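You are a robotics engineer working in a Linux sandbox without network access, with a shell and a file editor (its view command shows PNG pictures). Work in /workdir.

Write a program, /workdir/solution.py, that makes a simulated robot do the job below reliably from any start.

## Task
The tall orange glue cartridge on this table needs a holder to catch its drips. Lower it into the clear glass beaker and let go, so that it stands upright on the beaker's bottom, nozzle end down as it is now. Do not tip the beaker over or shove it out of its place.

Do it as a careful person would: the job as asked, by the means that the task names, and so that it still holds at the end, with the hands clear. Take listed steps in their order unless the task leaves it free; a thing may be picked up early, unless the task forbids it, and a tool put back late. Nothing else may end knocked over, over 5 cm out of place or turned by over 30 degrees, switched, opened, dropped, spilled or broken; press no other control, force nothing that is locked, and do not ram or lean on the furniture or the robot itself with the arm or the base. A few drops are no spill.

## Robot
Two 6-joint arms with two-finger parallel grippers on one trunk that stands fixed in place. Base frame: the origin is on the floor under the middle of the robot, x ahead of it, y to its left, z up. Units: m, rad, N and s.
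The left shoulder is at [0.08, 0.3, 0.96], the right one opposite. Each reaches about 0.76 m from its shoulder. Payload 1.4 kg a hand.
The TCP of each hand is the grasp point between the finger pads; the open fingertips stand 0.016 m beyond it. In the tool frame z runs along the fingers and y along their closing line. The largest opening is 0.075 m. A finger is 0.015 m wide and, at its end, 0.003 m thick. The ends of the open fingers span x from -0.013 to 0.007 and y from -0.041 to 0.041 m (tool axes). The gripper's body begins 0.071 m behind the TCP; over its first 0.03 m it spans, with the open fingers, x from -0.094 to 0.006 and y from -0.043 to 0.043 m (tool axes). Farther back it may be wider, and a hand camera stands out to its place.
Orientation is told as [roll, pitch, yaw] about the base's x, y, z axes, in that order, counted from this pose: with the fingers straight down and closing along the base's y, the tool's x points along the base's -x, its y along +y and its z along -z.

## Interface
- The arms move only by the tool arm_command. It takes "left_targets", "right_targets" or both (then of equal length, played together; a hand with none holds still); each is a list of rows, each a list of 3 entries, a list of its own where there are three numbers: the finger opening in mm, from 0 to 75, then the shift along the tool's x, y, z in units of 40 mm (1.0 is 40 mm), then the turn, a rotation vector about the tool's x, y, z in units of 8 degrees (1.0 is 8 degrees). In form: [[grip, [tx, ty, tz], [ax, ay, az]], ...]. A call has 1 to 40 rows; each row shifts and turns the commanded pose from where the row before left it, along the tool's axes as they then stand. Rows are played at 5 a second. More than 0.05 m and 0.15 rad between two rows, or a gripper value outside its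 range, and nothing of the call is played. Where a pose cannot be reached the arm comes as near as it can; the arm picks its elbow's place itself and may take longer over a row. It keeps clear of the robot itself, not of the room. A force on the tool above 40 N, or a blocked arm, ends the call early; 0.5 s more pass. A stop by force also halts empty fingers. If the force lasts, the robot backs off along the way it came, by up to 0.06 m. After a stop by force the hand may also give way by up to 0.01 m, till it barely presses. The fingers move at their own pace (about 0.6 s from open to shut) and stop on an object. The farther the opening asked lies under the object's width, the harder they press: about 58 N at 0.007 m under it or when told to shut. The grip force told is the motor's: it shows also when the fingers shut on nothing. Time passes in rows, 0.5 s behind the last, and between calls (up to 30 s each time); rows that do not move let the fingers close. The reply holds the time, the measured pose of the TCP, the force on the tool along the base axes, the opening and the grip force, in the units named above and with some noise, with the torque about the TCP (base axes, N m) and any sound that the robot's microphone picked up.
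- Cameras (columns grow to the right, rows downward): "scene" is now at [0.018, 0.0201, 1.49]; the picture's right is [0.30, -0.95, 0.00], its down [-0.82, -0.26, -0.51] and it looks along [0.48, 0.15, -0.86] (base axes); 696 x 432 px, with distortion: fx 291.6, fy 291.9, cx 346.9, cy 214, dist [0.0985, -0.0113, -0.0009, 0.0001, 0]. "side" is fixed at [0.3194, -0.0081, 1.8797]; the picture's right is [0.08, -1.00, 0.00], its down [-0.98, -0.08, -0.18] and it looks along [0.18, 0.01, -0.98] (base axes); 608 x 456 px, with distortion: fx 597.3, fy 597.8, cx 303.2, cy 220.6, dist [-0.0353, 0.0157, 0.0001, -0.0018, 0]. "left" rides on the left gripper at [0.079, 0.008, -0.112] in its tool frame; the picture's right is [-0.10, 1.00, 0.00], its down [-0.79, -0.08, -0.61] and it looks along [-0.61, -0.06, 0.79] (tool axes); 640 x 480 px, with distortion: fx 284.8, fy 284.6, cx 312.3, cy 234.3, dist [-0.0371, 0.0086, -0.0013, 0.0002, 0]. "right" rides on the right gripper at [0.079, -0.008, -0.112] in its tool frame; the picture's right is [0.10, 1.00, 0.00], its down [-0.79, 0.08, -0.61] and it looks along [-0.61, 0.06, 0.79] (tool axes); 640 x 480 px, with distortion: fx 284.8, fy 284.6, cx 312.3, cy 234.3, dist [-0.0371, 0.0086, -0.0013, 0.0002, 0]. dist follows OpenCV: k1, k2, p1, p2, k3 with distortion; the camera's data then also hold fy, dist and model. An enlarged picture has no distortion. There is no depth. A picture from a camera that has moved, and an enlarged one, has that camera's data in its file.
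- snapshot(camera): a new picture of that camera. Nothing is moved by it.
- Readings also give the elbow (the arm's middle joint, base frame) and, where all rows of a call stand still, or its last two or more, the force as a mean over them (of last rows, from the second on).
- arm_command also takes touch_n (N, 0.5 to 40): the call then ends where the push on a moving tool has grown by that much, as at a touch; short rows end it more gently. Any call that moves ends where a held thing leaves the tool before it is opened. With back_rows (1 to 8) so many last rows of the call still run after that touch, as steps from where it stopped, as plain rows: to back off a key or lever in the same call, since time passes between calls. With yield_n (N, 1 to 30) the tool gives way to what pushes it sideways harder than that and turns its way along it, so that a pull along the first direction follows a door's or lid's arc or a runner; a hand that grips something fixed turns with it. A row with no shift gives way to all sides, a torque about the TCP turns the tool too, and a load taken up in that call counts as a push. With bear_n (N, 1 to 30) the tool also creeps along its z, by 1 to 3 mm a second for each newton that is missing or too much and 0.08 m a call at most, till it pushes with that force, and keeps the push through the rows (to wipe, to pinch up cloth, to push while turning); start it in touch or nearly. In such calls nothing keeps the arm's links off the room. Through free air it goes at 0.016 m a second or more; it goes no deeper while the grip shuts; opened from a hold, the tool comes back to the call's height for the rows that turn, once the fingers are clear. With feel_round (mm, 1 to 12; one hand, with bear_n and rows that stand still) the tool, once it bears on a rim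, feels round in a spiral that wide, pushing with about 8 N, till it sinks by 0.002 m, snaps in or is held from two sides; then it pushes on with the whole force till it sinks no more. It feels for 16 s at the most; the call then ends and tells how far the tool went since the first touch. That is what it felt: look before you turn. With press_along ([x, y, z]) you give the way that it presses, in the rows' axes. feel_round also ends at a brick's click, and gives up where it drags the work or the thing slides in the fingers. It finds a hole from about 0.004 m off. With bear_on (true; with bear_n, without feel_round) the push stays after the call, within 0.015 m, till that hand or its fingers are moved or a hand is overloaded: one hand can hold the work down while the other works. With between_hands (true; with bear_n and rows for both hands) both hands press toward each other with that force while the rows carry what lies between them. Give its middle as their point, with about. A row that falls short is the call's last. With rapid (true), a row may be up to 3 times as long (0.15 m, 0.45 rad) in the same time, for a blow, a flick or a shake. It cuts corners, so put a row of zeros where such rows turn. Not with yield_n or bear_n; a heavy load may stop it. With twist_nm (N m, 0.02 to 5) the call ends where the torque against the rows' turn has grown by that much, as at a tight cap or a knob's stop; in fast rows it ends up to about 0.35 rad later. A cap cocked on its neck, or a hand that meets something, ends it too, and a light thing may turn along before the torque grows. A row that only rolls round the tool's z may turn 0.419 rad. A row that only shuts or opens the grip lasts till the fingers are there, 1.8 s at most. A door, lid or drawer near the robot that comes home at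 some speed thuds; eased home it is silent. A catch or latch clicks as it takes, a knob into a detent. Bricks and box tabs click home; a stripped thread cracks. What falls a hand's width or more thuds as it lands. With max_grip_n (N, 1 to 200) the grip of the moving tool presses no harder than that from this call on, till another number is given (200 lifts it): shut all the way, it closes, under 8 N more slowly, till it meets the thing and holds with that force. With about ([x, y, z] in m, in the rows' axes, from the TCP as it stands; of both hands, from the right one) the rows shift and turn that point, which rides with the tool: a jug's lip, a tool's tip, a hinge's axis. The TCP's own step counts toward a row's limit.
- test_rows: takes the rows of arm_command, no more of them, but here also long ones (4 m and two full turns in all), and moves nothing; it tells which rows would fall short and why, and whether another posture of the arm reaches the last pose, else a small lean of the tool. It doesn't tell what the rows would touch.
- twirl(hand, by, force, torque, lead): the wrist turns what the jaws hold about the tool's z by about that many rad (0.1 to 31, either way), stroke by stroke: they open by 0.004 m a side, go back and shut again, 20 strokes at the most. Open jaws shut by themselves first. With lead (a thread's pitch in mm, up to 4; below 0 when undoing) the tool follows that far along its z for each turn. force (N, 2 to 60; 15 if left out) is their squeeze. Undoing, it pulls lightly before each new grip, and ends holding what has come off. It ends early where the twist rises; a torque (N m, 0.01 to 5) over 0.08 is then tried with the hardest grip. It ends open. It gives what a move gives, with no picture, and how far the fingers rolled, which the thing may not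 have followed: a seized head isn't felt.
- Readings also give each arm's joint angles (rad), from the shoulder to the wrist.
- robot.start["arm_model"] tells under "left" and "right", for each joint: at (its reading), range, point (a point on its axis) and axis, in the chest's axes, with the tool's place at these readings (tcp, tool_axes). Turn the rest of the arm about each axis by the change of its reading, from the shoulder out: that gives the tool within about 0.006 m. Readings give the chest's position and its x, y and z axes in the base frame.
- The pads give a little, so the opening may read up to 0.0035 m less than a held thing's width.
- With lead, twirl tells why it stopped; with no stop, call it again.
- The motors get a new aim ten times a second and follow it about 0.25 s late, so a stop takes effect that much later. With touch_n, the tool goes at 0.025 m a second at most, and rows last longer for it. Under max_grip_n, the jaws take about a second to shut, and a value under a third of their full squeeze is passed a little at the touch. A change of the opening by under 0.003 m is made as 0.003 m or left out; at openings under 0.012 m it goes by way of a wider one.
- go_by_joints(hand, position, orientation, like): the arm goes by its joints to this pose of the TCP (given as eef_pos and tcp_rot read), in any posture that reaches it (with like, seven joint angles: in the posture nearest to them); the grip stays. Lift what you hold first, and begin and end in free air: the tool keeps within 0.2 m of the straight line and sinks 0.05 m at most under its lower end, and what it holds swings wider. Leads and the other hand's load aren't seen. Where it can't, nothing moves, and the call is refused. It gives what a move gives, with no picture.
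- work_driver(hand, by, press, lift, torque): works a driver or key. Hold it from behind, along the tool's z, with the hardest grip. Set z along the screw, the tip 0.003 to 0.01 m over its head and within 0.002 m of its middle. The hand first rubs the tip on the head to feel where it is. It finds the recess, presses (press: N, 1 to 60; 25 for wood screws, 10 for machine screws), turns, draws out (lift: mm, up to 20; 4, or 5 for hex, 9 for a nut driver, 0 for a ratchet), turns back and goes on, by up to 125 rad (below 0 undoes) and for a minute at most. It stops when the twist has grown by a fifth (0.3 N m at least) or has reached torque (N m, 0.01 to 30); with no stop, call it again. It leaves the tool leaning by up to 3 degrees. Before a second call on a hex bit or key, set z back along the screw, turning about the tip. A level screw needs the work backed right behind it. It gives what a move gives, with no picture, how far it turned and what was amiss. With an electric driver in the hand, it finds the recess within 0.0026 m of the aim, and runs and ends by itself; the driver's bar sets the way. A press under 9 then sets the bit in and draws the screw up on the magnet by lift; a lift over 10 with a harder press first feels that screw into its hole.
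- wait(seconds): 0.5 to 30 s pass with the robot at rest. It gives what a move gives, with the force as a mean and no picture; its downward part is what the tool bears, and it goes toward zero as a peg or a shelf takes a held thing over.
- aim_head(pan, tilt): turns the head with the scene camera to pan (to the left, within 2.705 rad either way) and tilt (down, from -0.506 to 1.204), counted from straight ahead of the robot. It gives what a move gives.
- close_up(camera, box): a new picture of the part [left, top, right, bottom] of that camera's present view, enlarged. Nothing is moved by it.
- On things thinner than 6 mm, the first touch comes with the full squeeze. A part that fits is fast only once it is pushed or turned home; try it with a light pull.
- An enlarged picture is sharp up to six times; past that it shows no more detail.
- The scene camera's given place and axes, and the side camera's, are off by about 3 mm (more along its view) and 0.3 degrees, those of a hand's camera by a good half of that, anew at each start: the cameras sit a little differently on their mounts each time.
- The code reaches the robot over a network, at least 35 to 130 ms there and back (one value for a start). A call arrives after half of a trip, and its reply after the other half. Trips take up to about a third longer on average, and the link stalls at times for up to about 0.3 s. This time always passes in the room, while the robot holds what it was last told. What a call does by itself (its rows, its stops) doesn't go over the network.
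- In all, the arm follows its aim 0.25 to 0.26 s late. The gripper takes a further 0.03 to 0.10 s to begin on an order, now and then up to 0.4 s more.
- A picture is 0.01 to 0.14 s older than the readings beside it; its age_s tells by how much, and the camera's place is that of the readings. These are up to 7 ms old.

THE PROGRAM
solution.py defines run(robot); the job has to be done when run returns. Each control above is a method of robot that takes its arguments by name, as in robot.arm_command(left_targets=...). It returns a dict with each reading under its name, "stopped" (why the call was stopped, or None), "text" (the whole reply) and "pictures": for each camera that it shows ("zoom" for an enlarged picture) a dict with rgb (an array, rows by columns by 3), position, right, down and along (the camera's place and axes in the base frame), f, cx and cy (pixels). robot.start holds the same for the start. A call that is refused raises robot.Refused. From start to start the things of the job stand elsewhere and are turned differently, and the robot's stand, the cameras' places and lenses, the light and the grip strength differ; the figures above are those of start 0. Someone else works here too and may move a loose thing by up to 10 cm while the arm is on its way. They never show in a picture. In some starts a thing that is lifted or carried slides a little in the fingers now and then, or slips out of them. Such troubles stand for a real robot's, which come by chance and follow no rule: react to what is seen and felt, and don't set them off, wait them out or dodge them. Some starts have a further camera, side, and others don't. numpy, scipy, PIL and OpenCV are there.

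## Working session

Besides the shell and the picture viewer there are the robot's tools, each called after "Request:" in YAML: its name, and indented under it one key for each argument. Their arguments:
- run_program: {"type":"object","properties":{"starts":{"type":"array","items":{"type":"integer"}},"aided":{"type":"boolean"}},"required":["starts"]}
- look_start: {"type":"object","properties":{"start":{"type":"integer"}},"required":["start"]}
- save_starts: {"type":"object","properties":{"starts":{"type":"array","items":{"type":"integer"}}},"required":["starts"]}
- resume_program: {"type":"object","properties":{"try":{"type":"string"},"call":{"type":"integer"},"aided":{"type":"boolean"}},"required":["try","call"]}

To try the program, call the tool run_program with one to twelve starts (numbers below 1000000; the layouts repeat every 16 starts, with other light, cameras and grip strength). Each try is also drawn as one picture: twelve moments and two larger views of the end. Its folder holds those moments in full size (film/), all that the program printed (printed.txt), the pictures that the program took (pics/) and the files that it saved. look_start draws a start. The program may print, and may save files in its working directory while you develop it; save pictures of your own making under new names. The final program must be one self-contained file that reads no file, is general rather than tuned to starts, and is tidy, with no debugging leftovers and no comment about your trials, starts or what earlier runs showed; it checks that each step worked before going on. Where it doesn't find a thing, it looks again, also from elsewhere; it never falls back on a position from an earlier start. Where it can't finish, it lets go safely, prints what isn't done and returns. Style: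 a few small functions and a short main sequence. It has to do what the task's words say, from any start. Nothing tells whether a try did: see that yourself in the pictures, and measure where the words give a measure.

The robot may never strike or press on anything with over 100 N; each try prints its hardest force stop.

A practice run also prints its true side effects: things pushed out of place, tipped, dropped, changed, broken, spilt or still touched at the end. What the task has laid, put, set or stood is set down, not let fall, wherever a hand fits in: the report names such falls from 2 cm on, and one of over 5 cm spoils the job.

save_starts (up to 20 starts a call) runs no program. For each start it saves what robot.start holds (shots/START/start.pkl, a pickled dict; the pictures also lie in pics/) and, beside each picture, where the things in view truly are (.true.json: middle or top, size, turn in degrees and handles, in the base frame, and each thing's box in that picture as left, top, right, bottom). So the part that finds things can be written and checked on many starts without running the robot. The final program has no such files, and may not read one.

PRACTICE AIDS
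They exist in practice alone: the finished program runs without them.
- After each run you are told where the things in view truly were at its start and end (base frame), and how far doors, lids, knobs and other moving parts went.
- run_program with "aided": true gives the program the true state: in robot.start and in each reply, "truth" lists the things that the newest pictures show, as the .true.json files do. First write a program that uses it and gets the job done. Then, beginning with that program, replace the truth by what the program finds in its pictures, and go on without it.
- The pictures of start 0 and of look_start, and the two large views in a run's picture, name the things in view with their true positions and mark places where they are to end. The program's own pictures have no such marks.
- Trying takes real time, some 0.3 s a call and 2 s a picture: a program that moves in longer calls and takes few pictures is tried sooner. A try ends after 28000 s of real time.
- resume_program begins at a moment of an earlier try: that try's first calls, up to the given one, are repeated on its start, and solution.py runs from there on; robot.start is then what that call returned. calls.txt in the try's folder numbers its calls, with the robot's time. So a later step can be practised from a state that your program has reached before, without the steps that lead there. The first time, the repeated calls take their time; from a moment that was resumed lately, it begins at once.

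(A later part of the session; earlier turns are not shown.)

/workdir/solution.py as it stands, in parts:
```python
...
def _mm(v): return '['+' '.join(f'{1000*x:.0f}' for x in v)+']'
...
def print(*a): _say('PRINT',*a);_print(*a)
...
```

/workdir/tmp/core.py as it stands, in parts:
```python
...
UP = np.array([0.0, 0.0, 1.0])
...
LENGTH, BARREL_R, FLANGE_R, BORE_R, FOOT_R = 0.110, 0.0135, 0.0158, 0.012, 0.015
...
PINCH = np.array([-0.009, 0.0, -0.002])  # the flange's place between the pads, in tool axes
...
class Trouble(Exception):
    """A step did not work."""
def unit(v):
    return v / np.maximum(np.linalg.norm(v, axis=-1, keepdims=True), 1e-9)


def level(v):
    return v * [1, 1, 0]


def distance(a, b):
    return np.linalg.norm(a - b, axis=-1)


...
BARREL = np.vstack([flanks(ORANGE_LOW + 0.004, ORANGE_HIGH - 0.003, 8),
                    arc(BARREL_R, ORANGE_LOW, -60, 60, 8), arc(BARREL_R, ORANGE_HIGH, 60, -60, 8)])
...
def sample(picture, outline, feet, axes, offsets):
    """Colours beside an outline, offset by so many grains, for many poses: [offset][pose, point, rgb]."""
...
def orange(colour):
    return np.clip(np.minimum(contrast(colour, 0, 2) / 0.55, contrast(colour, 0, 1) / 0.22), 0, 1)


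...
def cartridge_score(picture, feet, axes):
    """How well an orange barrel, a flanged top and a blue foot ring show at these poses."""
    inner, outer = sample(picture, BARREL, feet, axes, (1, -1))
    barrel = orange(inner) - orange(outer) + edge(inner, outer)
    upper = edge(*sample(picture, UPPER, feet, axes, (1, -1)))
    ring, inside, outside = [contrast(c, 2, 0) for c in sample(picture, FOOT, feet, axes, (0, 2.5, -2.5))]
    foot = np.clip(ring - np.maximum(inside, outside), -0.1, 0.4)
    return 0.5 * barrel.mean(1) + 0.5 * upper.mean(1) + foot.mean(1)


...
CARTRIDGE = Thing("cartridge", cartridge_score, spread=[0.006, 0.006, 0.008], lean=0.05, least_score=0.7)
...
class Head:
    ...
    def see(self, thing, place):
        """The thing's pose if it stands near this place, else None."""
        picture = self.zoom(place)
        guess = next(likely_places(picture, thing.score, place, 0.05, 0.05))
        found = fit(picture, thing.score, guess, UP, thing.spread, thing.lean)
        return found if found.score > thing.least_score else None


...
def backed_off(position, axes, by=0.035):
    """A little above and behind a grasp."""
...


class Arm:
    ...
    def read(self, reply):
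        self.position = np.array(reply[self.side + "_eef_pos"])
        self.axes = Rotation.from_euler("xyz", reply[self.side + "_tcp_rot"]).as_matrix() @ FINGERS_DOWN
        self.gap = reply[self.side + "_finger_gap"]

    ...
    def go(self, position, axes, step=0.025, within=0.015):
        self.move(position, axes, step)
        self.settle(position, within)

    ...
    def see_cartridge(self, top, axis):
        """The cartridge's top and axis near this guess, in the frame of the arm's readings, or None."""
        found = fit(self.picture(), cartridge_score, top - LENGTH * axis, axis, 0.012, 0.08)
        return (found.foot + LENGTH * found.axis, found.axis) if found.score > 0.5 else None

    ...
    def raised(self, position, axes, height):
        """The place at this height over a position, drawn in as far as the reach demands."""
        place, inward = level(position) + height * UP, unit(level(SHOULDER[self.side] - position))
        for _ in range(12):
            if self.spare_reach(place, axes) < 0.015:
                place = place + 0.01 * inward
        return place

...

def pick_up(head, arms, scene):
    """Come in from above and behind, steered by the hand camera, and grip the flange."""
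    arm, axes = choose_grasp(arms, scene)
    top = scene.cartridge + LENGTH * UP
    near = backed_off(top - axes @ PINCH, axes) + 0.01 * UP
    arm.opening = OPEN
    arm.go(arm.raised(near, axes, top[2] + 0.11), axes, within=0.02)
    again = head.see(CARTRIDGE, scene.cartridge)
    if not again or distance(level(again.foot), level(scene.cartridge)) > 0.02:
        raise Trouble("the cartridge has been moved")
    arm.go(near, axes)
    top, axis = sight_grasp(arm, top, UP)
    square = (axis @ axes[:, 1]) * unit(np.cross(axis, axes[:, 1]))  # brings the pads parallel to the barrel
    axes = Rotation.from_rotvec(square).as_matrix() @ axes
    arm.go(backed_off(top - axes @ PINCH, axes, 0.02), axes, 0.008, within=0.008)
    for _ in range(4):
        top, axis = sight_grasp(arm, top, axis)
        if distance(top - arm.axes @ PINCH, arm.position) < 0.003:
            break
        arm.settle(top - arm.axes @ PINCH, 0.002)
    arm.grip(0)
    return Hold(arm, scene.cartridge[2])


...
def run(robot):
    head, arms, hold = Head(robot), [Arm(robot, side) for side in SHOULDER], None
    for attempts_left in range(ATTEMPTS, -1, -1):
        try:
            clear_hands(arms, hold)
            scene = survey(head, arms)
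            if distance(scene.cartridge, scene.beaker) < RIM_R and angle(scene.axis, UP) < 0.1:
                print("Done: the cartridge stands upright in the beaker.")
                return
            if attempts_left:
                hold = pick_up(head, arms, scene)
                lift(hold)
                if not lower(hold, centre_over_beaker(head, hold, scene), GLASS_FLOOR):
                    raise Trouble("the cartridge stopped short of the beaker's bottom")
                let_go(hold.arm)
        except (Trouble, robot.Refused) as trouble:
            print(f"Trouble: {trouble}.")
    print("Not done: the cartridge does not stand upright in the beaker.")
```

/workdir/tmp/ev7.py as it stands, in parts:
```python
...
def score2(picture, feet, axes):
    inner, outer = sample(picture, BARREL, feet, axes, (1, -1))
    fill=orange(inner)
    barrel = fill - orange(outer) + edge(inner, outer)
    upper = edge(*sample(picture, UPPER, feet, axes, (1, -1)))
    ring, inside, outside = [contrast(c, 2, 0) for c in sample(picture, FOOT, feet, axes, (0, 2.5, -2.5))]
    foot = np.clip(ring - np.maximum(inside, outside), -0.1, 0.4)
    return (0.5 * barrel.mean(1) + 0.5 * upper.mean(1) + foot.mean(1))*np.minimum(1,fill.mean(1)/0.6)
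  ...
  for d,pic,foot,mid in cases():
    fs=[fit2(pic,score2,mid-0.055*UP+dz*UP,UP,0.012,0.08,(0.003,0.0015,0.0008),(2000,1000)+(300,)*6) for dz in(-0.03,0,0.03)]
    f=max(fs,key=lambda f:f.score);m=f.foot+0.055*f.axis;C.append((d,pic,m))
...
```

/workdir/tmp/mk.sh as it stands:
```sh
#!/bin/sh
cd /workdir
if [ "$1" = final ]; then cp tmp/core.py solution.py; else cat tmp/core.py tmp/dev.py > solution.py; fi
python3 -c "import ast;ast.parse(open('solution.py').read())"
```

View /workdir/tmp/a.png

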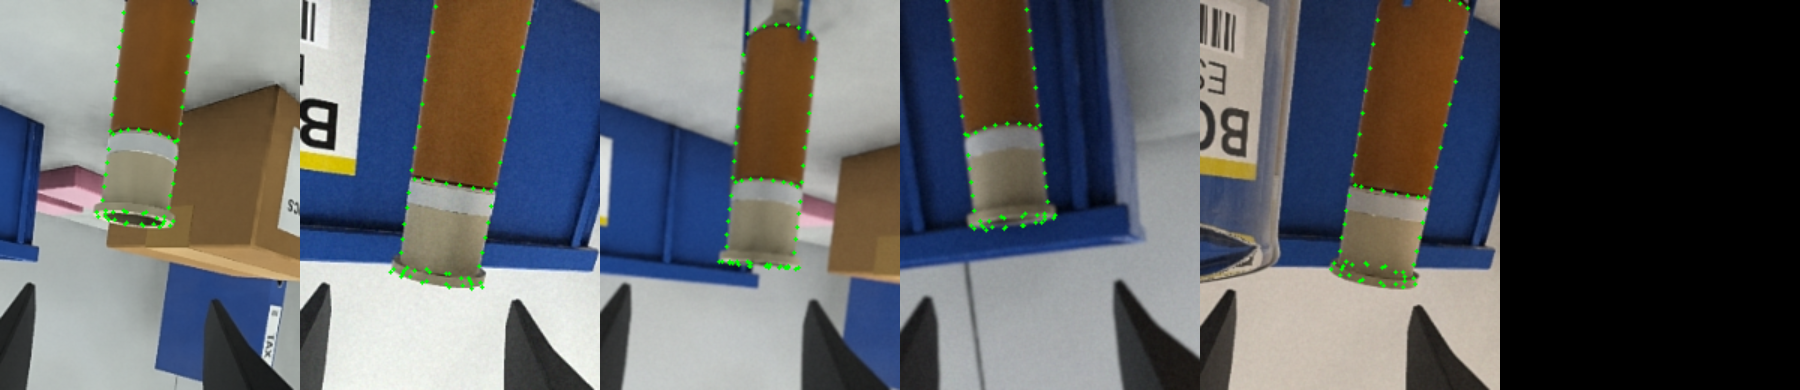

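```bash
cd /workdir; python3 - <<'E'
s=open('tmp/core.py').read()
def rep(a,b):
    global s
    assert s.count(a)==1,a
    s=s.replace(a,b)
rep("inner, outer = sample(picture, BARREL, feet, axes, (1, -1))","core, inner, outer = sample(picture, BARREL, feet, axes, (3, 1, -1))")
rep("    return 0.5 * barrel.mean(1) + 0.5 * upper.mean(1) + foot.mean(1)","    filled = np.minimum(1, orange(core).mean(1) / 0.45)\n    return filled * (0.5 * barrel.mean(1) + 0.5 * upper.mean(1) + foot.mean(1))")
rep('''axis, 0.012, 0.08)
        return (found.foot + LENGTH * found.axis, found.axis) if found.score > 0.5 else None''','''axis, 0.013, 0.08)
        seen = found.foot + LENGTH * found.axis
        return (seen, found.axis) if found.score > 0.5 and distance(seen, top) < 0.045 else None''')
rep('''    top = scene.cartridge + LENGTH * UP
    near = backed_off(top - axes @ PINCH, axes) + 0.01 * UP
''','''    top = scene.cartridge + (LENGTH + SAG) * UP
    near = backed_off(top - axes @ PINCH, axes)
''')
rep('''    arm.go(arm.raised(near, axes, top[2] + 0.11), axes, within=0.02)
    again = head.see(CARTRIDGE, scene.cartridge)
    if not again or distance(level(again.foot), level(scene.cartridge)) > 0.02:
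        raise Trouble("the cartridge has been moved")
''','''    arm.go(arm.raised(near, axes, top[2] + 0.1), axes, within=0.02)
''')
rep("def pick_up(head, arms, scene)","def pick_up(arms, scene)")
rep("hold = pick_up(head, arms, scene)","hold = pick_up(arms, scene)")
rep("OPEN, AJAR, GRIP_N =","SAG = 0.014  # the hand hangs about this much lower than it reads\nOPEN, AJAR, GRIP_N =")
rep("return position + by * (UP - unit(level(axes[:, 2])))","return position + by * (UP - 1.3 * unit(level(axes[:, 2])))")
open('tmp/core.py','w').write(s)
E
sed -i 's/score2,mid/cartridge_score,mid/g' tmp/ev7.py; python3 tmp/ev7.py | grep -v coarse
cat > tmp/fake.py <<'E'

# stale-position test: the first survey reports a thing away from where it is
_survey0=survey;_F=[0]
def survey(head,arms):
    s=_survey0(head,arms);_F[0]+=1
    if _F[0]>1: return s
    k=int(round(head.view['f']*10));rng=np.random.default_rng(k)
    a=rng.uniform(0,2*np.pi);d=rng.uniform(0.03,0.1)*np.array([np.cos(a),np.sin(a),0]);which=FAKE or ('cartridge','beaker')[k%2]
    print('FAKE',which,_mm(d))
    return s._replace(**{which:getattr(s,which)+d})
FAKE=None
E
tmp/mk.sh; cat tmp/fake.py >> solution.py
```

```text
runs/010_start49 [-9.08 -5.62 28.85] [np.float32(0.77), np.float32(0.79), np.float32(0.75)]
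runs/012_start65 [-5.57 -4.84 28.63] [np.float32(0.66), np.float32(0.78), np.float32(0.78)]
gate 0.02 found 1.0 min true 0.69 false scores [] their errors []
gate 0.04 found 0.97 min true 0.69 false scores [0.48 0.47] their errors [34.78 34.97]
gate 0.07 found 0.46 min true 0.65 false scores [0.67 0.58 0.54 0.53 0.52 0.51] their errors [ 48.1   85.38  33.31 114.05  75.64  75.73]
gate 0.1 found 0.1 min true 0.95 false scores [0.62 0.59 0.57 0.52 0.51 0.51] their errors [ 39.73  95.12  95.22 114.12  83.43  66.52]
0.13095928811364704
0.1573684894376331
```

Request:
run_program:
  starts: [66,67,68,69,70,71,72,73,74,75,78,81]
  aided: true

```text
start 66: the program ran to its end; ended at 63 s after 56 calls; force stops 0; side effects: none; picture: runs/013_start66/film.png
truly, at the start (base frame, m): glue cartridge middle [0.486, 0.092, 0.905], turned 54.0 degrees; lab beaker middle [0.524, -0.109, 0.897], turned 158.0 degrees; shipping carton middle [0.61, 0.3, 0.9], turned -84.0 degrees
truly, at the end (base frame, m): glue cartridge middle [0.522, -0.109, 0.909], turned 38.0 degrees; lab beaker middle [0.524, -0.109, 0.897], turned 158.0 degrees; shipping carton middle [0.61, 0.3, 0.9], turned -84.0 degrees; component reel middle [0.589, 0.704, 0.858], turned -91.0 degrees
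FAKE cartridge [27 -27 0]
Done: the cartridge stands upright in the beaker.

start 67: the program ran to its end; ended at 56 s after 58 calls; force stops 0; side effects: none; picture: runs/013_start67/film.png
truly, at the start (base frame, m): glue cartridge middle [0.466, -0.134, 0.905], turned 141.0 degrees; lab beaker middle [0.484, -0.308, 0.897], turned -107.0 degrees; shipping carton middle [0.51, 0.25, 0.9], turned -84.0 degrees; component reel middle [0.489, 0.654, 0.858], turned -91.0 degrees; foam pad middle [0.75, 0.27, 0.863]
truly, at the end (base frame, m): glue cartridge middle [0.484, -0.311, 0.909], turned 112.0 degrees; lab beaker middle [0.484, -0.308, 0.897], turned -107.0 degrees; shipping carton middle [0.51, 0.25, 0.9], turned -84.0 degrees; component reel middle [0.489, 0.654, 0.858], turned -91.0 degrees
FAKE cartridge [-35 2 0]
Done: the cartridge stands upright in the beaker.

start 68: the program ran to its end; ended at 78 s after 71 calls; force stops 0; side effects: none; picture: runs/013_start68/film.png
truly, at the start (base frame, m): glue cartridge middle [0.425, 0.098, 0.905], turned 48.0 degrees; lab beaker middle [0.46, -0.06, 0.897], turned 155.0 degrees; shipping carton middle [0.56, 0.35, 0.9], turned -84.0 degrees
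truly, at the end (base frame, m): glue cartridge middle [0.458, -0.06, 0.909], turned 32.0 degrees; lab beaker middle [0.46, -0.06, 0.897], turned 155.0 degrees; shipping carton middle [0.56, 0.35, 0.9], turned -84.0 degrees; component reel middle [0.539, 0.754, 0.858], turned -91.0 degrees
FAKE cartridge [-3 48 0]
Trouble: the cartridge is not in front of the fingers.
Done: the cartridge stands upright in the beaker.

start 69: the program ran to its end; ended at 87 s after 78 calls; force stops 0; side effects: none; picture: runs/013_start69/film.png
truly, at the start (base frame, m): glue cartridge middle [0.601, 0.066, 0.905], turned 155.0 degrees; lab beaker middle [0.601, -0.191, 0.897], turned -62.0 degrees; shipping carton middle [0.56, 0.3, 0.9], turned -84.0 degrees
truly, at the end (base frame, m): glue cartridge middle [0.602, -0.193, 0.909], turned 129.0 degrees; lab beaker middle [0.601, -0.191, 0.897], turned -62.0 degrees; shipping carton middle [0.56, 0.3, 0.9], turned -84.0 degrees; component reel middle [0.539, 0.704, 0.858], turned -91.0 degrees
FAKE beaker [20 31 0]
Trouble: the right arm was stopped: stopped in row 4 (right hand): the held thing left the tool; the commanded pose is now the measured one.
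Done: the cartridge stands upright in the beaker.

start 70: the program ran to its end; ended at 111 s after 109 calls; force stops 0; side effects: none; picture: runs/013_start70/film.png
truly, at the start (base frame, m): glue cartridge middle [0.526, 0.074, 0.905], turned 180.0 degrees; lab beaker middle [0.522, -0.079, 0.897], turned 43.0 degrees; shipping carton middle [0.56, 0.3, 0.9], turned -84.0 degrees
truly, at the end (base frame, m): glue cartridge middle [0.522, -0.078, 0.909], turned 162.0 degrees; lab beaker middle [0.522, -0.079, 0.897], turned 43.0 degrees; shipping carton middle [0.56, 0.3, 0.9], turned -84.0 degrees; component reel middle [0.539, 0.704, 0.858], turned -91.0 degrees
FAKE cartridge [50 -20 0]
Trouble: the cartridge is not in front of the fingers.
Trouble: the right arm was stopped: stopped in row 4 (right hand): the held thing left the tool; the commanded pose is now the measured one.
Done: the cartridge stands upright in the beaker.

start 71: the program ran to its end; ended at 72 s after 77 calls; force stops 0; side effects: none; picture: runs/013_start71/film.png
truly, at the start (base frame, m): glue cartridge middle [0.594, 0.081, 0.905], turned -140.0 degrees; lab beaker middle [0.4, -0.087, 0.897], turned 112.0 degrees; shipping carton middle [0.51, 0.3, 0.9], turned -84.0 degrees; foam pad middle [0.75, 0.32, 0.863]
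truly, at the end (base frame, m): glue cartridge middle [0.406, -0.09, 0.909], turned 179.0 degrees; lab beaker middle [0.4, -0.087, 0.897], turned 112.0 degrees; shipping carton middle [0.51, 0.3, 0.9], turned -84.0 degrees; component reel middle [0.489, 0.704, 0.858], turned -91.0 degrees; marker pen middle [0.707, 0.55, 0.859], turned -60.0 degrees
FAKE cartridge [35 2 0]
Done: the cartridge stands upright in the beaker.

start 72: the program ran to its end; ended at 76 s after 74 calls; force stops 0; side effects: none; picture: runs/013_start72/film.png
truly, at the start (base frame, m): glue cartridge middle [0.575, 0.062, 0.905], turned 45.0 degrees; lab beaker middle [0.621, -0.092, 0.897], turned -102.0 degrees; shipping carton middle [0.61, 0.35, 0.9], turned -84.0 degrees
truly, at the end (base frame, m): glue cartridge middle [0.623, -0.094, 0.909], turned 31.0 degrees; lab beaker middle [0.621, -0.092, 0.897], turned -102.0 degrees; shipping carton middle [0.61, 0.35, 0.9], turned -84.0 degrees; component reel middle [0.589, 0.754, 0.858], turned -91.0 degrees
FAKE cartridge [-57 -1 0]
Trouble: the cartridge is not in front of the fingers.
Done: the cartridge stands upright in the beaker.

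start 73: the program ran to its end; ended at 62 s after 61 calls; force stops 0; side effects: none; picture: runs/013_start73/film.png
truly, at the start (base frame, m): glue cartridge middle [0.468, 0.056, 0.905], turned 43.0 degrees; lab beaker middle [0.547, -0.118, 0.897], turned -48.0 degrees; shipping carton middle [0.56, 0.3, 0.9], turned -84.0 degrees
truly, at the end (base frame, m): glue cartridge middle [0.546, -0.119, 0.909], turned 21.0 degrees; lab beaker middle [0.547, -0.118, 0.897], turned -49.0 degrees; shipping carton middle [0.56, 0.3, 0.9], turned -84.0 degrees; component reel middle [0.539, 0.704, 0.858], turned -91.0 degrees
FAKE beaker [-33 -4 0]
Done: the cartridge stands upright in the beaker.

start 74: the program ran to its end; ended at 244 s after 278 calls; force stops 0; side effects: none; picture: runs/013_start74/film.png
truly, at the start (base frame, m): glue cartridge middle [0.517, 0.125, 0.905], turned -12.0 degrees; lab beaker middle [0.537, -0.067, 0.897], turned -106.0 degrees; shipping carton middle [0.56, 0.3, 0.9], turned -84.0 degrees
truly, at the end (base frame, m): glue cartridge middle [0.535, -0.067, 0.909], turned -50.0 degrees; lab beaker middle [0.537, -0.067, 0.897], turned -107.0 degrees; shipping carton middle [0.56, 0.3, 0.9], turned -84.0 degrees; component reel middle [0.539, 0.704, 0.858], turned -91.0 degrees; marker pen middle [0.698, 0.55, 0.859], turned -60.0 degrees
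FAKE beaker [56 52 0]
Trouble: the cartridge is not in front of the fingers.
Trouble: no standing cartridge is to be seen.
Trouble: no standing cartridge is to be seen.
Trouble: no standing cartridge is to be seen.
Trouble: no standing cartridge is to be seen.
Trouble: no standing cartridge is to be seen.
Not done: the cartridge does not stand upright in the beaker.

start 75: the program ran to its end; ended at 75 s after 66 calls; force stops 0; side effects: none; picture: runs/013_start75/film.png
truly, at the start (base frame, m): glue cartridge middle [0.659, 0.025, 0.905], turned 30.0 degrees; lab beaker middle [0.541, -0.13, 0.897], turned -7.0 degrees; shipping carton middle [0.56, 0.25, 0.9], turned -84.0 degrees; component reel middle [0.539, 0.654, 0.858], turned -91.0 degrees
truly, at the end (base frame, m): glue cartridge middle [0.544, -0.102, 0.909], turned 10.0 degrees; lab beaker middle [0.546, -0.1, 0.897], turned -22.0 degrees; shipping carton middle [0.56, 0.25, 0.9], turned -84.0 degrees; component reel middle [0.539, 0.654, 0.858], turned -91.0 degrees
FAKE beaker [41 -89 0]
Done: the cartridge stands upright in the beaker.

start 78: the program ran to its end; ended at 78 s after 71 calls; force stops 0; side effects: none; picture: runs/013_start78/film.png
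truly, at the start (base frame, m): glue cartridge middle [0.661, 0.133, 0.905], turned 95.0 degrees; lab beaker middle [0.541, -0.051, 0.897], turned 10.0 degrees; shipping carton middle [0.56, 0.3, 0.9], turned -84.0 degrees
truly, at the end (base frame, m): glue cartridge middle [0.546, -0.053, 0.909], turned 66.0 degrees; lab beaker middle [0.541, -0.051, 0.897], turned 10.0 degrees; shipping carton middle [0.56, 0.3, 0.9], turned -84.0 degrees; component reel middle [0.539, 0.704, 0.858], turned -91.0 degrees
FAKE cartridge [-64 -50 0]
Trouble: the cartridge is not in front of the fingers.
Done: the cartridge stands upright in the beaker.

start 81: the program ran to its end; ended at 86 s after 78 calls; force stops 0; side effects: none; picture: runs/013_start81/film.png
truly, at the start (base frame, m): glue cartridge middle [0.698, 0.037, 0.905], turned 93.0 degrees; lab beaker middle [0.676, -0.054, 0.897], turned 6.0 degrees; shipping carton middle [0.61, 0.3, 0.9], turned -84.0 degrees; component reel middle [0.589, 0.704, 0.858], turned -91.0 degrees
truly, at the end (base frame, m): glue cartridge middle [0.682, -0.053, 0.909], turned 80.0 degrees; lab beaker middle [0.676, -0.054, 0.897], turned 6.0 degrees; shipping carton middle [0.61, 0.3, 0.9], turned -84.0 degrees; component reel middle [0.589, 0.704, 0.858], turned -91.0 degrees
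FAKE cartridge [15 -58 0]
Trouble: the cartridge is not in front of the fingers.
Done: the cartridge stands upright in the beaker.
```

```bash
cd /workdir && cat tmp/core.py
```

```text
"""Stand the glue cartridge upright in the glass beaker.

Both things are found by fitting their outlines to pictures. The head camera surveys the table
and centres the cartridge over the beaker; the hand camera guides the grasp and watches the hold.
Units are metres and radians, but millimetres for the finger opening.
"""
from collections import namedtuple

import cv2
import numpy as np
from scipy.spatial.transform import Rotation

UP = np.array([0.0, 0.0, 1.0])

# The things. Heights count from the foot of each.
LENGTH, BARREL_R, FLANGE_R, BORE_R, FOOT_R = 0.110, 0.0135, 0.0158, 0.012, 0.015
ORANGE_LOW, ORANGE_HIGH = 0.029, 0.0805
RIM_HEIGHT, RIM_R, GLASS_FLOOR = 0.094, 0.0345, 0.004
BENCH_HEIGHT = 0.85  # where the search for the table top begins
VIEWS = [(0.53, -0.03), (0.50, -0.35), (0.50, 0.30), (0.75, -0.03)]

# The robot.
SHOULDER = {"right": np.array([0.06, -0.3, 0.96]), "left": np.array([0.06, 0.3, 0.96])}
FINGERS_DOWN = np.diag([-1.0, 1.0, -1.0])
HAND_BALLS = np.array([[0.079, 0, -0.112, 0.022], [0.04, 0, -0.12, 0.01]] + [
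    [0.002, sign * y, z, 0.006] for sign in (-1, 1)
    for y, z in ((0.035, 0.012), (0.04, -0.015), (0.05, -0.04), (0.07, -0.071), (0.03, -0.08))])
PINCH = np.array([-0.009, 0.0, -0.002])  # the flange's place between the pads, in tool axes
SAG = 0.014  # the hand hangs about this much lower than it reads
OPEN, AJAR, GRIP_N = 62, 41, 30  # ajar, the fingers still fit inside the rim
CARRY = 0.135  # height of the carried cartridge's foot over the table
ATTEMPTS = 6

Thing = namedtuple("Thing", "name score spread lean least_score")
Scene = namedtuple("Scene", "cartridge axis beaker clutter")
Fit = namedtuple("Fit", "foot axis score")


class Trouble(Exception):
    """A step did not work."""


def unit(v):
    return v / np.maximum(np.linalg.norm(v, axis=-1, keepdims=True), 1e-9)


def level(v):
    return v * [1, 1, 0]


def distance(a, b):
    return np.linalg.norm(a - b, axis=-1)


def angle(a, b):
    return np.arccos(np.clip(a @ b, -1, 1))


# ---------------------------------------------------------------- outlines in pictures

def arc(radius, height, start, end, count):
    """Outline points, each with its tangent, on a circle; 0 degrees faces the camera."""
    turn = np.radians(np.linspace(start, end, count))
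    s, c, zero = np.sin(turn), np.cos(turn), np.zeros(count)
    return np.c_[radius * s, radius * c, height + zero, np.sign(end - start) * np.c_[c, -s, zero]]


def flanks(low, high, count):
    """Outline points, each with its tangent, up both sides of the barrel."""
    return np.array([[s * BARREL_R, 0, h, 0, 0, s] for s in (-1, 1) for h in np.linspace(low, high, count)])


BARREL = np.vstack([flanks(ORANGE_LOW + 0.004, ORANGE_HIGH - 0.003, 8),
                    arc(BARREL_R, ORANGE_LOW, -60, 60, 8), arc(BARREL_R, ORANGE_HIGH, 60, -60, 8)])
UPPER = np.vstack([flanks(ORANGE_HIGH + 0.004, LENGTH - 0.006, 5),
                   arc(FLANGE_R, LENGTH, 15, 345, 12), arc(BORE_R, LENGTH, 15, 345, 12)])
FOOT = arc(FOOT_R, 0.002, -130, 130, 14)
RIM = arc(RIM_R, RIM_HEIGHT, 0, 351, 40)


def project(picture, points):
    """Pixels (column, row) of points in the base frame."""
    rays = points - picture["position"]
    depth = np.maximum(rays @ picture["along"], 1e-3)
    x, y = rays @ picture["right"] / depth, rays @ picture["down"] / depth
    k1, k2 = picture.get("dist", [0, 0])[:2]
    r2 = np.minimum(x * x + y * y, 4.0)
    scale = picture["f"] * (1 + r2 * (k1 + r2 * k2))
    return np.stack([picture["cx"] + scale * x, picture["cy"] + scale * y], -1)


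def soften(picture, point, grain):
    """The picture blurred to a grain (in metres at this point), and that grain in pixels."""
    pixels = max(0.7, grain * picture["f"] / distance(point, picture["position"]))
    return dict(picture, rgb=cv2.GaussianBlur(picture["rgb"].astype(np.float32), (0, 0), 0.6 * pixels), grain=pixels)


def sample(picture, outline, feet, axes, offsets):
    """Colours beside an outline, offset by so many grains, for many poses: [offset][pose, point, rgb]."""
    side = unit(np.cross(picture["position"] - feet, axes))
    frames = np.stack([side, np.cross(axes, side), axes], 1)
    points = feet[:, None] + outline[:, :3] @ frames
    pixels = project(picture, points)
    tangent = unit(project(picture, points + 1e-3 * outline[:, 3:] @ frames) - pixels)
    step = picture["grain"] * tangent[..., ::-1] * [-1, 1]
    return [cv2.remap(picture["rgb"], (pixels + k * step).astype(np.float32), None, cv2.INTER_LINEAR,
                      borderMode=cv2.BORDER_REPLICATE) for k in offsets]


def contrast(colour, i, j):
    return (colour[..., i] - colour[..., j]) / (colour[..., i] + colour[..., j] + 10)


def orange(colour):
    return np.clip(np.minimum(contrast(colour, 0, 2) / 0.55, contrast(colour, 0, 1) / 0.22), 0, 1)


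def edge(a, b):
    change = np.linalg.norm((a - b) / (a + b + 30), axis=-1)
    return change / (change + 0.15)


def cartridge_score(picture, feet, axes):
    """How well an orange barrel, a flanged top and a blue foot ring show at these poses."""
    core, inner, outer = sample(picture, BARREL, feet, axes, (3, 1, -1))
    barrel = orange(inner) - orange(outer) + edge(inner, outer)
    upper = edge(*sample(picture, UPPER, feet, axes, (1, -1)))
    ring, inside, outside = [contrast(c, 2, 0) for c in sample(picture, FOOT, feet, axes, (0, 2.5, -2.5))]
    foot = np.clip(ring - np.maximum(inside, outside), -0.1, 0.4)
    filled = np.minimum(1, orange(core).mean(1) / 0.45)
    return filled * (0.5 * barrel.mean(1) + 0.5 * upper.mean(1) + foot.mean(1))


def beaker_score(picture, feet, axes):
    """How well the thin dark line of the glass rim shows at these poses."""
    line, inside, outside = [c.max(-1) for c in sample(picture, RIM, feet, axes, (0, 2.5, -2.5))]
    return 2 * np.clip(1 - line / (np.minimum(inside, outside) + 1), -0.1, 0.5).mean(1)


CARTRIDGE = Thing("cartridge", cartridge_score, spread=[0.006, 0.006, 0.008], lean=0.05, least_score=0.7)
BEAKER = Thing("beaker", beaker_score, spread=[0.003, 0.003, 0], lean=0, least_score=0.35)


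def fit(picture, score, foot, axis, spread, lean):
    """The best pose near a guess, by random search from coarse to fine grain."""
    random = np.random.default_rng(0)
    side = unit(np.cross(axis, picture["position"] - foot))
    leans = lean * np.array([side, np.cross(axis, side)])

    def poses(x):
        axes = unit(axis + x[:, 3:] @ leans)
        return foot + x[:, :3] * spread + LENGTH / 2 * (axis - axes), axes

    mean, cover = np.zeros(5), np.eye(5)
    for grain in (0.003, 0.0015, 0.0008):
        soft = soften(picture, foot, grain)
        for count in (2000, 1000, 300, 300, 300, 300, 300, 300):
            x = random.multivariate_normal(mean, cover, count)
            best = x[np.argsort(0.005 * (x * x).sum(1) - score(soft, *poses(x)))[:25]]
            move = best.mean(0) - mean
            cover = 0.3 * cover + 0.7 * np.cov(best.T) + 0.35 * np.outer(move, move) + 1e-5 * np.eye(5)
            mean = mean + move
        cover = 3 * cover
    feet, axes = poses(mean[None])
    return Fit(feet[0], axes[0], score(soft, feet, axes)[0])


def table_grid(centre, half_x, half_y, step):
    x, y = np.mgrid[-half_x:half_x:step, -half_y:half_y:step].reshape(2, -1)
    return centre + np.c_[x, y, 0 * x]


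def likely_places(picture, score, centre, half_x=0.27, half_y=0.4):
    """The three best places for an upright thing on the table round this point."""
    soft, feet = soften(picture, centre, 0.0015), table_grid(centre, half_x, half_y, 0.002)
    parts = np.array_split(feet, 1 + len(feet) // 5000)
    scores = np.concatenate([score(soft, part, 0 * part + UP) for part in parts])
    for _ in range(3):
        best = feet[scores.argmax()]
        scores[distance(feet, best) < 0.04] = -1
        yield best


def find_clutter(picture, cartridge):
    """Places on the table taken by bulky coloured things, such as boxes."""
    coloured = (cv2.cvtColor(cv2.blur(picture["rgb"], (3, 3)), cv2.COLOR_RGB2HSV)[..., 1] > 80).astype(np.uint8)
    width = int(0.04 * picture["f"] / distance(cartridge, picture["position"])) | 1
    ends = project(picture, np.array([cartridge, cartridge + LENGTH * UP]))
    cv2.polylines(coloured, [ends.astype(np.int32)], False, 0, width + 2)
    for operation in (cv2.MORPH_CLOSE, cv2.MORPH_OPEN):
        coloured = cv2.morphologyEx(coloured, operation, np.ones((width, width), np.uint8))
    places = table_grid(cartridge, 0.3, 0.6, 0.015)
    pixels = project(picture, np.stack([places + 0.02 * UP, places + 0.08 * UP]))
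    return places[cv2.remap(coloured, pixels.astype(np.float32), None, cv2.INTER_NEAREST).all(0)]


# ---------------------------------------------------------------- finding the things

class Head:
    def __init__(self, robot):
        self.robot, self.view = robot, robot.start["pictures"]["scene"]

    def aim(self, point):
        x, y, z = point - self.view["position"]
        self.robot.aim_head(pan=float(np.arctan2(y, x)), tilt=float(min(1.2, np.arctan2(-z, np.hypot(x, y)))))
        self.view = self.robot.snapshot(camera="scene")["pictures"]["scene"]

    def zoom(self, foot, size=0.22):
        """An enlarged picture, about `size` high, of what stands at this place."""
        centre = foot + LENGTH / 2 * UP
        half = size / 2 * self.view["f"] / distance(centre, self.view["position"]) * np.array([1.6, 1])
        limit = self.view["rgb"].shape[1::-1]
        middle = np.clip(project(self.view, centre), half, limit - half)
        box = [int(v) for v in np.r_[middle - half, middle + half]]
        return self.robot.close_up(camera="scene", box=box)["pictures"]["zoom"]

    def see(self, thing, place):
        """The thing's pose if it stands near this place, else None."""
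        picture = self.zoom(place)
        guess = next(likely_places(picture, thing.score, place, 0.05, 0.05))
        found = fit(picture, thing.score, guess, UP, thing.spread, thing.lean)
        return found if found.score > thing.least_score else None


def views(head, arms, table):
    """(picture, centre) of the table: from the head turned several ways, then from each free hand."""
    centres = [np.array([x, y, table]) for x, y in VIEWS]
    for centre in centres:
        head.aim(centre)
        yield head.zoom(centre, 0.5), centre
    head.aim(centres[0])
    for arm in arms:
        yield arm.look_across(), centres[0]


def search(thing, head, arms, table):
    for picture, centre in views(head, arms, table):
        for place in likely_places(picture, thing.score, centre):
            found = head.see(thing, place)
            if found:
                return found
    raise Trouble(f"no standing {thing.name} is to be seen")


def survey(head, arms):
    cartridge = search(CARTRIDGE, head, arms, BENCH_HEIGHT)
    beaker = search(BEAKER, head, arms, cartridge.foot[2])
    return Scene(cartridge.foot, cartridge.axis, beaker.foot, find_clutter(head.view, cartridge.foot))


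# ---------------------------------------------------------------- the arms

def hand_axes(heading, tilt):
    """Tool axes with the fingers tilted up from straight down, toward a heading."""
    return Rotation.from_euler("xyz", [0, -tilt, heading]).as_matrix() @ FINGERS_DOWN


def backed_off(position, axes, by=0.035):
    """A little above and behind a grasp."""
    return position + by * (UP - 1.3 * unit(level(axes[:, 2])))


class Arm:
    def __init__(self, robot, side):
        self.robot, self.side, self.opening, self.parked = robot, side, OPEN, False
        self.outward = np.sign(SHOULDER[side][1])
        self.read(robot.start)

    def read(self, reply):
        self.position = np.array(reply[self.side + "_eef_pos"])
        self.axes = Rotation.from_euler("xyz", reply[self.side + "_tcp_rot"]).as_matrix() @ FINGERS_DOWN
        self.gap = reply[self.side + "_finger_gap"]

    def send(self, rows, **options):
        self.parked = False
        reply = self.robot.arm_command(**{self.side + "_targets": rows}, **options)
        self.read(reply)
        if reply["stopped"]:
            raise Trouble(f"the {self.side} arm was stopped: {reply['stopped']}")

    def move(self, position, axes, step):
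        """Command the straight way from the measured pose to this one."""
        shift, turn = position - self.position, Rotation.from_matrix(self.axes.T @ axes).as_rotvec()
        count = int(np.clip(np.ceil(max(np.linalg.norm(shift) / step, np.linalg.norm(turn) / 0.1)), 1, 40))
        passed = [self.axes @ Rotation.from_rotvec(turn * i / count).as_matrix() for i in range(count)]
        self.send([[self.opening, list(shift @ now / count / 0.04), list(turn / count / np.radians(8))]
                   for now in passed])

    def settle(self, position, within):
        """Make up, bit by bit, for what the soft joints have left undone."""
        for _ in range(7):
            if distance(self.position, position) > within:
                self.move(self.position + 0.7 * (position - self.position), self.axes, 0.005)
        if distance(self.position, position) > within + 0.015:
            raise Trouble(f"the {self.side} arm does not reach its goal")

    def go(self, position, axes, step=0.025, within=0.015):
        self.move(position, axes, step)
        self.settle(position, within)

    def grip(self, opening):
        self.opening = opening
        self.send([[opening, [0, 0, 0], [0, 0, 0]]], max_grip_n=GRIP_N)

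    def holds(self):
        return self.opening == 0 and 0.021 < self.gap < 0.037

    def picture(self):
        return self.robot.snapshot(camera=self.side)["pictures"][self.side]

    def see_cartridge(self, top, axis):
        """The cartridge's top and axis near this guess, in the frame of the arm's readings, or None."""
        found = fit(self.picture(), cartridge_score, top - LENGTH * axis, axis, 0.013, 0.08)
        seen = found.foot + LENGTH * found.axis
        return (seen, found.axis) if found.score > 0.5 and distance(seen, top) < 0.045 else None

    def bearing(self, point):
        x, y, _ = point - SHOULDER[self.side]
        return np.arctan2(y, x)

    def spare_reach(self, position, axes):
        """How far a pose lies within the range of the elbow and of the wrist's pitch."""
        wrist = position - axes @ [0.043, 0, 0.1666] - SHOULDER[self.side]
        outward = unit(level(wrist))
        pointing = unit(np.array([axes[:, 2] @ outward, axes[2, 2]]))
        out, up = np.array([wrist @ outward - 0.02, wrist[2]]) - 0.074 * pointing
        span, upper_arm, forearm = np.hypot(out, up), 0.264, 0.252
        bend = np.arccos(np.clip((span ** 2 + forearm ** 2 - upper_arm ** 2) / (2 * span * forearm), -1, 1))
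        pitch = np.arctan2(*pointing) % (2 * np.pi) - np.arctan2(out, up) - bend - 0.24
        return min(upper_arm + forearm - span, span - 0.12, 0.2 * (1.536 - abs(pitch)))

    def raised(self, position, axes, height):
        """The place at this height over a position, drawn in as far as the reach demands."""
        place, inward = level(position) + height * UP, unit(level(SHOULDER[self.side] - position))
        for _ in range(12):
            if self.spare_reach(place, axes) < 0.015:
                place = place + 0.01 * inward
        return place

    def park(self):
        """Rise and draw back, then go aside, out of the head's view."""
        if self.parked:
            return
        if self.position[2] < 1.0 and angle(self.axes[:, 2], -UP) < 0.4:
            self.move(level(self.position) + [-0.02, 0, 1.0], hand_axes(0, 0.3), 0.04)
        elif self.position[2] < 1.05:
            self.move(self.raised(backed_off(self.position, self.axes), self.axes, 1.07), self.axes, 0.012)
        self.move(np.array([0.36, 0.46 * self.outward, 1.10]), hand_axes(0.5 * self.outward, 1.05), 0.04)
        self.parked = True

    def look_across(self):
        """A picture of the table from this hand's side of it."""
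        self.move(np.array([0.36, 0.3 * self.outward, 1.13]), hand_axes(-0.8 * self.outward, 0.8), 0.04)
        picture = self.picture()
        self.park()
        return picture


# ---------------------------------------------------------------- choosing the grasp

def clearance(position, axes, table, obstacles):
    """The hand's least distance from the table and from upright posts (x, y, top, radius)."""
    balls = position + HAND_BALLS[:, :3] @ axes.T
    beside = distance(balls[:, None, :2], obstacles[:, :2]) - obstacles[:, 3]
    gaps = np.c_[np.maximum(beside, 1.5 * (balls[:, 2:] - obstacles[:, 2])), balls[:, 2] - table]
    return (gaps.min(1) - HAND_BALLS[:, 3]).min()


def posts(places, height, radius):
    return np.c_[places + height * UP, np.full(len(places), radius)]


def best_heading(arm, tilt, foot, rise, obstacles):
    """(merit, heading) of the best way to hold a cartridge that stands here, and `rise` above."""
    options = []
    for offset in np.radians(np.arange(-40, 41, 5)):
        heading = arm.bearing(foot) + offset
        axes = hand_axes(heading, tilt)
        grasp = foot + LENGTH * UP - axes @ PINCH
        reach = min(arm.spare_reach(p, axes) for p in (grasp, grasp + rise * UP))
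        room = min(clearance(p, axes, foot[2], obstacles) for p in (grasp, backed_off(grasp, axes)))
        merit = sum(min(margin, 0.04) - 5 * max(0, 0.012 - margin) for margin in (reach, room))
        options.append((merit - 0.01 * abs(offset), heading))
    return max(options)


def choose_grasp(arms, scene):
    """The arm and tool axes that leave the most reach and room, at the cartridge and the beaker."""
    clutter = posts(scene.clutter, 0.11, 0.01)
    with_beaker = np.vstack([clutter, posts(scene.beaker[None], RIM_HEIGHT, RIM_R + 0.004)])
    options = []
    for arm in arms:
        for tilt in np.radians(np.arange(50, 86, 5)):
            pick, heading = best_heading(arm, tilt, scene.cartridge, 0.02, with_beaker)
            place, _ = best_heading(arm, tilt, scene.beaker, CARRY, clutter)
            options.append((pick + place - 0.02 * tilt, arm, hand_axes(heading, tilt)))
    return max(options, key=lambda option: option[0])[1:]


# ---------------------------------------------------------------- the job

class Hold:
    """The cartridge in a hand, from the moment it is gripped on the table."""

    def __init__(self, arm, table):
        self.arm, self.table = arm, table
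        self.top, self.axis = PINCH, UP @ arm.axes  # in tool axes
        self.look()
        self.taken_top, self.taken_axes, self.taken_axis = arm.position + arm.axes @ self.top, arm.axes, self.axis

    def look(self):
        """Measure anew how the cartridge lies in the fingers; tells if it is still well up between them."""
        arm = self.arm
        if not arm.holds():
            raise Trouble("the cartridge is not in the fingers")
        seen = arm.see_cartridge(arm.position + arm.axes @ self.top, arm.axes @ self.axis)
        if seen:
            self.top, self.axis = (seen[0] - arm.position) @ arm.axes, seen[1] @ arm.axes
        return bool(seen) and (PINCH - self.top) @ self.axis < 0.009

    def rise(self):
        """The height of the cartridge's foot over the table."""
        return (self.arm.position + self.arm.axes @ self.top - self.taken_top)[2]

    def pose_over(self, place, rise, swing=0.0):
        """The hand's pose that holds the cartridge upright over a place, swung round from the grasp."""
        axes = Rotation.from_rotvec(swing * UP).as_matrix() @ self.taken_axes
        if angle(self.axis, self.taken_axis) > 0.07:
            axes = axes @ Rotation.from_rotvec(np.cross(self.axis, self.taken_axis)).as_matrix()
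        return level(place) + (self.taken_top[2] + rise) * UP - axes @ self.top, axes


def sight_grasp(arm, top, axis):
    seen = arm.see_cartridge(top, axis)
    if not seen:
        raise Trouble("the cartridge is not in front of the fingers")
    return seen


def pick_up(arms, scene):
    """Come in from above and behind, steered by the hand camera, and grip the flange."""
    arm, axes = choose_grasp(arms, scene)
    top = scene.cartridge + (LENGTH + SAG) * UP
    near = backed_off(top - axes @ PINCH, axes)
    arm.opening = OPEN
    arm.go(arm.raised(near, axes, top[2] + 0.1), axes, within=0.02)
    arm.go(near, axes)
    top, axis = sight_grasp(arm, top, UP)
    square = (axis @ axes[:, 1]) * unit(np.cross(axis, axes[:, 1]))  # brings the pads parallel to the barrel
    axes = Rotation.from_rotvec(square).as_matrix() @ axes
    arm.go(backed_off(top - axes @ PINCH, axes, 0.02), axes, 0.008, within=0.008)
    for _ in range(4):
        top, axis = sight_grasp(arm, top, axis)
        if distance(top - arm.axes @ PINCH, arm.position) < 0.003:
            break
        arm.settle(top - arm.axes @ PINCH, 0.002)
    arm.grip(0)
    return Hold(arm, scene.cartridge[2])


def lift(hold):
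    """Straight up off the table, then on to the carrying height; the hold is checked after each."""
    arm, axes = hold.arm, hold.arm.axes
    for goal in (arm.position + 0.04 * UP, arm.raised(arm.position, axes, arm.position[2] + CARRY)):
        arm.go(goal, axes, 0.012)
        if not hold.look():
            raise Trouble("the cartridge has slid down in the fingers")


def carried_middle(head, hold):
    """The carried cartridge's middle as the head sees it."""
    guess = level(hold.arm.position + hold.arm.axes @ hold.top) + (hold.table + hold.rise()) * UP
    found = fit(head.zoom(guess), cartridge_score, guess, UP, [0.012, 0.012, 0], 0.02)
    if found.score < 0.45:
        raise Trouble("the head does not see the carried cartridge")
    return found.foot + LENGTH / 2 * found.axis


def centre_over_beaker(head, hold, scene):
    """Carry the cartridge over the beaker, wherever that now is; gives the TCP's place to lower at."""
    arm, beaker, bias = hold.arm, scene.beaker, np.zeros(3)
    pointing = hold.taken_axes[:, 2]
    for _ in range(8):
        _, heading = best_heading(arm, angle(pointing, -UP), beaker, CARRY, posts(scene.clutter, 0.11, 0.01))
        swing = heading - np.arctan2(pointing[1], pointing[0])
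        arm.go(*hold.pose_over(beaker + bias, CARRY, swing), 0.015, within=0.008)
        hold.look()
        found = head.see(BEAKER, beaker)
        if found:
            beaker, middle = found.foot, carried_middle(head, hold)
            if distance(level(middle), level(beaker)) < 0.008:
                return arm.position + level(beaker - middle)
            bias = arm.position + arm.axes @ hold.top - middle
        else:
            arm.park()
            beaker = search(BEAKER, head, [], hold.table).foot
    raise Trouble("the cartridge does not come to rest over the beaker")


def lower(hold, place, floor):
    """Sink until the foot is `floor` over the table or the hand is held up; tells if it got there."""
    arm, lag = hold.arm, 0.0
    while hold.rise() > floor + 0.0015 and lag < (0.007 if hold.rise() < floor + 0.007 else 0.025):
        height, step = arm.position[2], np.clip(0.6 * (hold.rise() - floor), 0.004, 0.04)
        arm.move(level(place) + (height - step) * UP, arm.axes, 0.007)
        sunk = height - arm.position[2]
        lag = 0.0 if sunk > 0.4 * step else lag + step - sunk
        if lag > 0.007 or step > 0.015:
            hold.look()
    if lag:
        arm.move(arm.position + lag * UP, arm.axes, 0.007)
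    return hold.rise() < floor + 0.01


def let_go(arm):
    arm.grip(AJAR)
    arm.move(backed_off(arm.position, arm.axes) + 0.015 * UP, arm.axes, 0.008)


def put_back(hold):
    """Stand the cartridge where it was taken from."""
    arm, (place, axes) = hold.arm, hold.pose_over(hold.taken_top, 0.04)
    if distance(level(arm.position), level(place)) > 0.06:
        height = place[2] - 0.04 + CARRY
        arm.go(arm.raised(arm.position, arm.axes, height), arm.axes, 0.015)
        arm.go(arm.raised(place, axes, height), axes, 0.015)
    if hold.rise() > 0.05:
        arm.go(place, axes, 0.012)
    lower(hold, place, 0.0)


def clear_hands(arms, hold):
    if hold and hold.arm.holds():
        put_back(hold)
    for arm in arms:
        if arm.opening == 0:
            let_go(arm)
        arm.park()


def run(robot):
    head, arms, hold = Head(robot), [Arm(robot, side) for side in SHOULDER], None
    for attempts_left in range(ATTEMPTS, -1, -1):
        try:
            clear_hands(arms, hold)
            scene = survey(head, arms)
            if distance(scene.cartridge, scene.beaker) < RIM_R and angle(scene.axis, UP) < 0.1:
                print("Done: the cartridge stands upright in the beaker.")
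                return
            if attempts_left:
                hold = pick_up(arms, scene)
                lift(hold)
                if not lower(hold, centre_over_beaker(head, hold, scene), GLASS_FLOOR):
                    raise Trouble("the cartridge stopped short of the beaker's bottom")
                let_go(hold.arm)
        except (Trouble, robot.Refused) as trouble:
            print(f"Trouble: {trouble}.")
    print("Not done: the cartridge does not stand upright in the beaker.")
```

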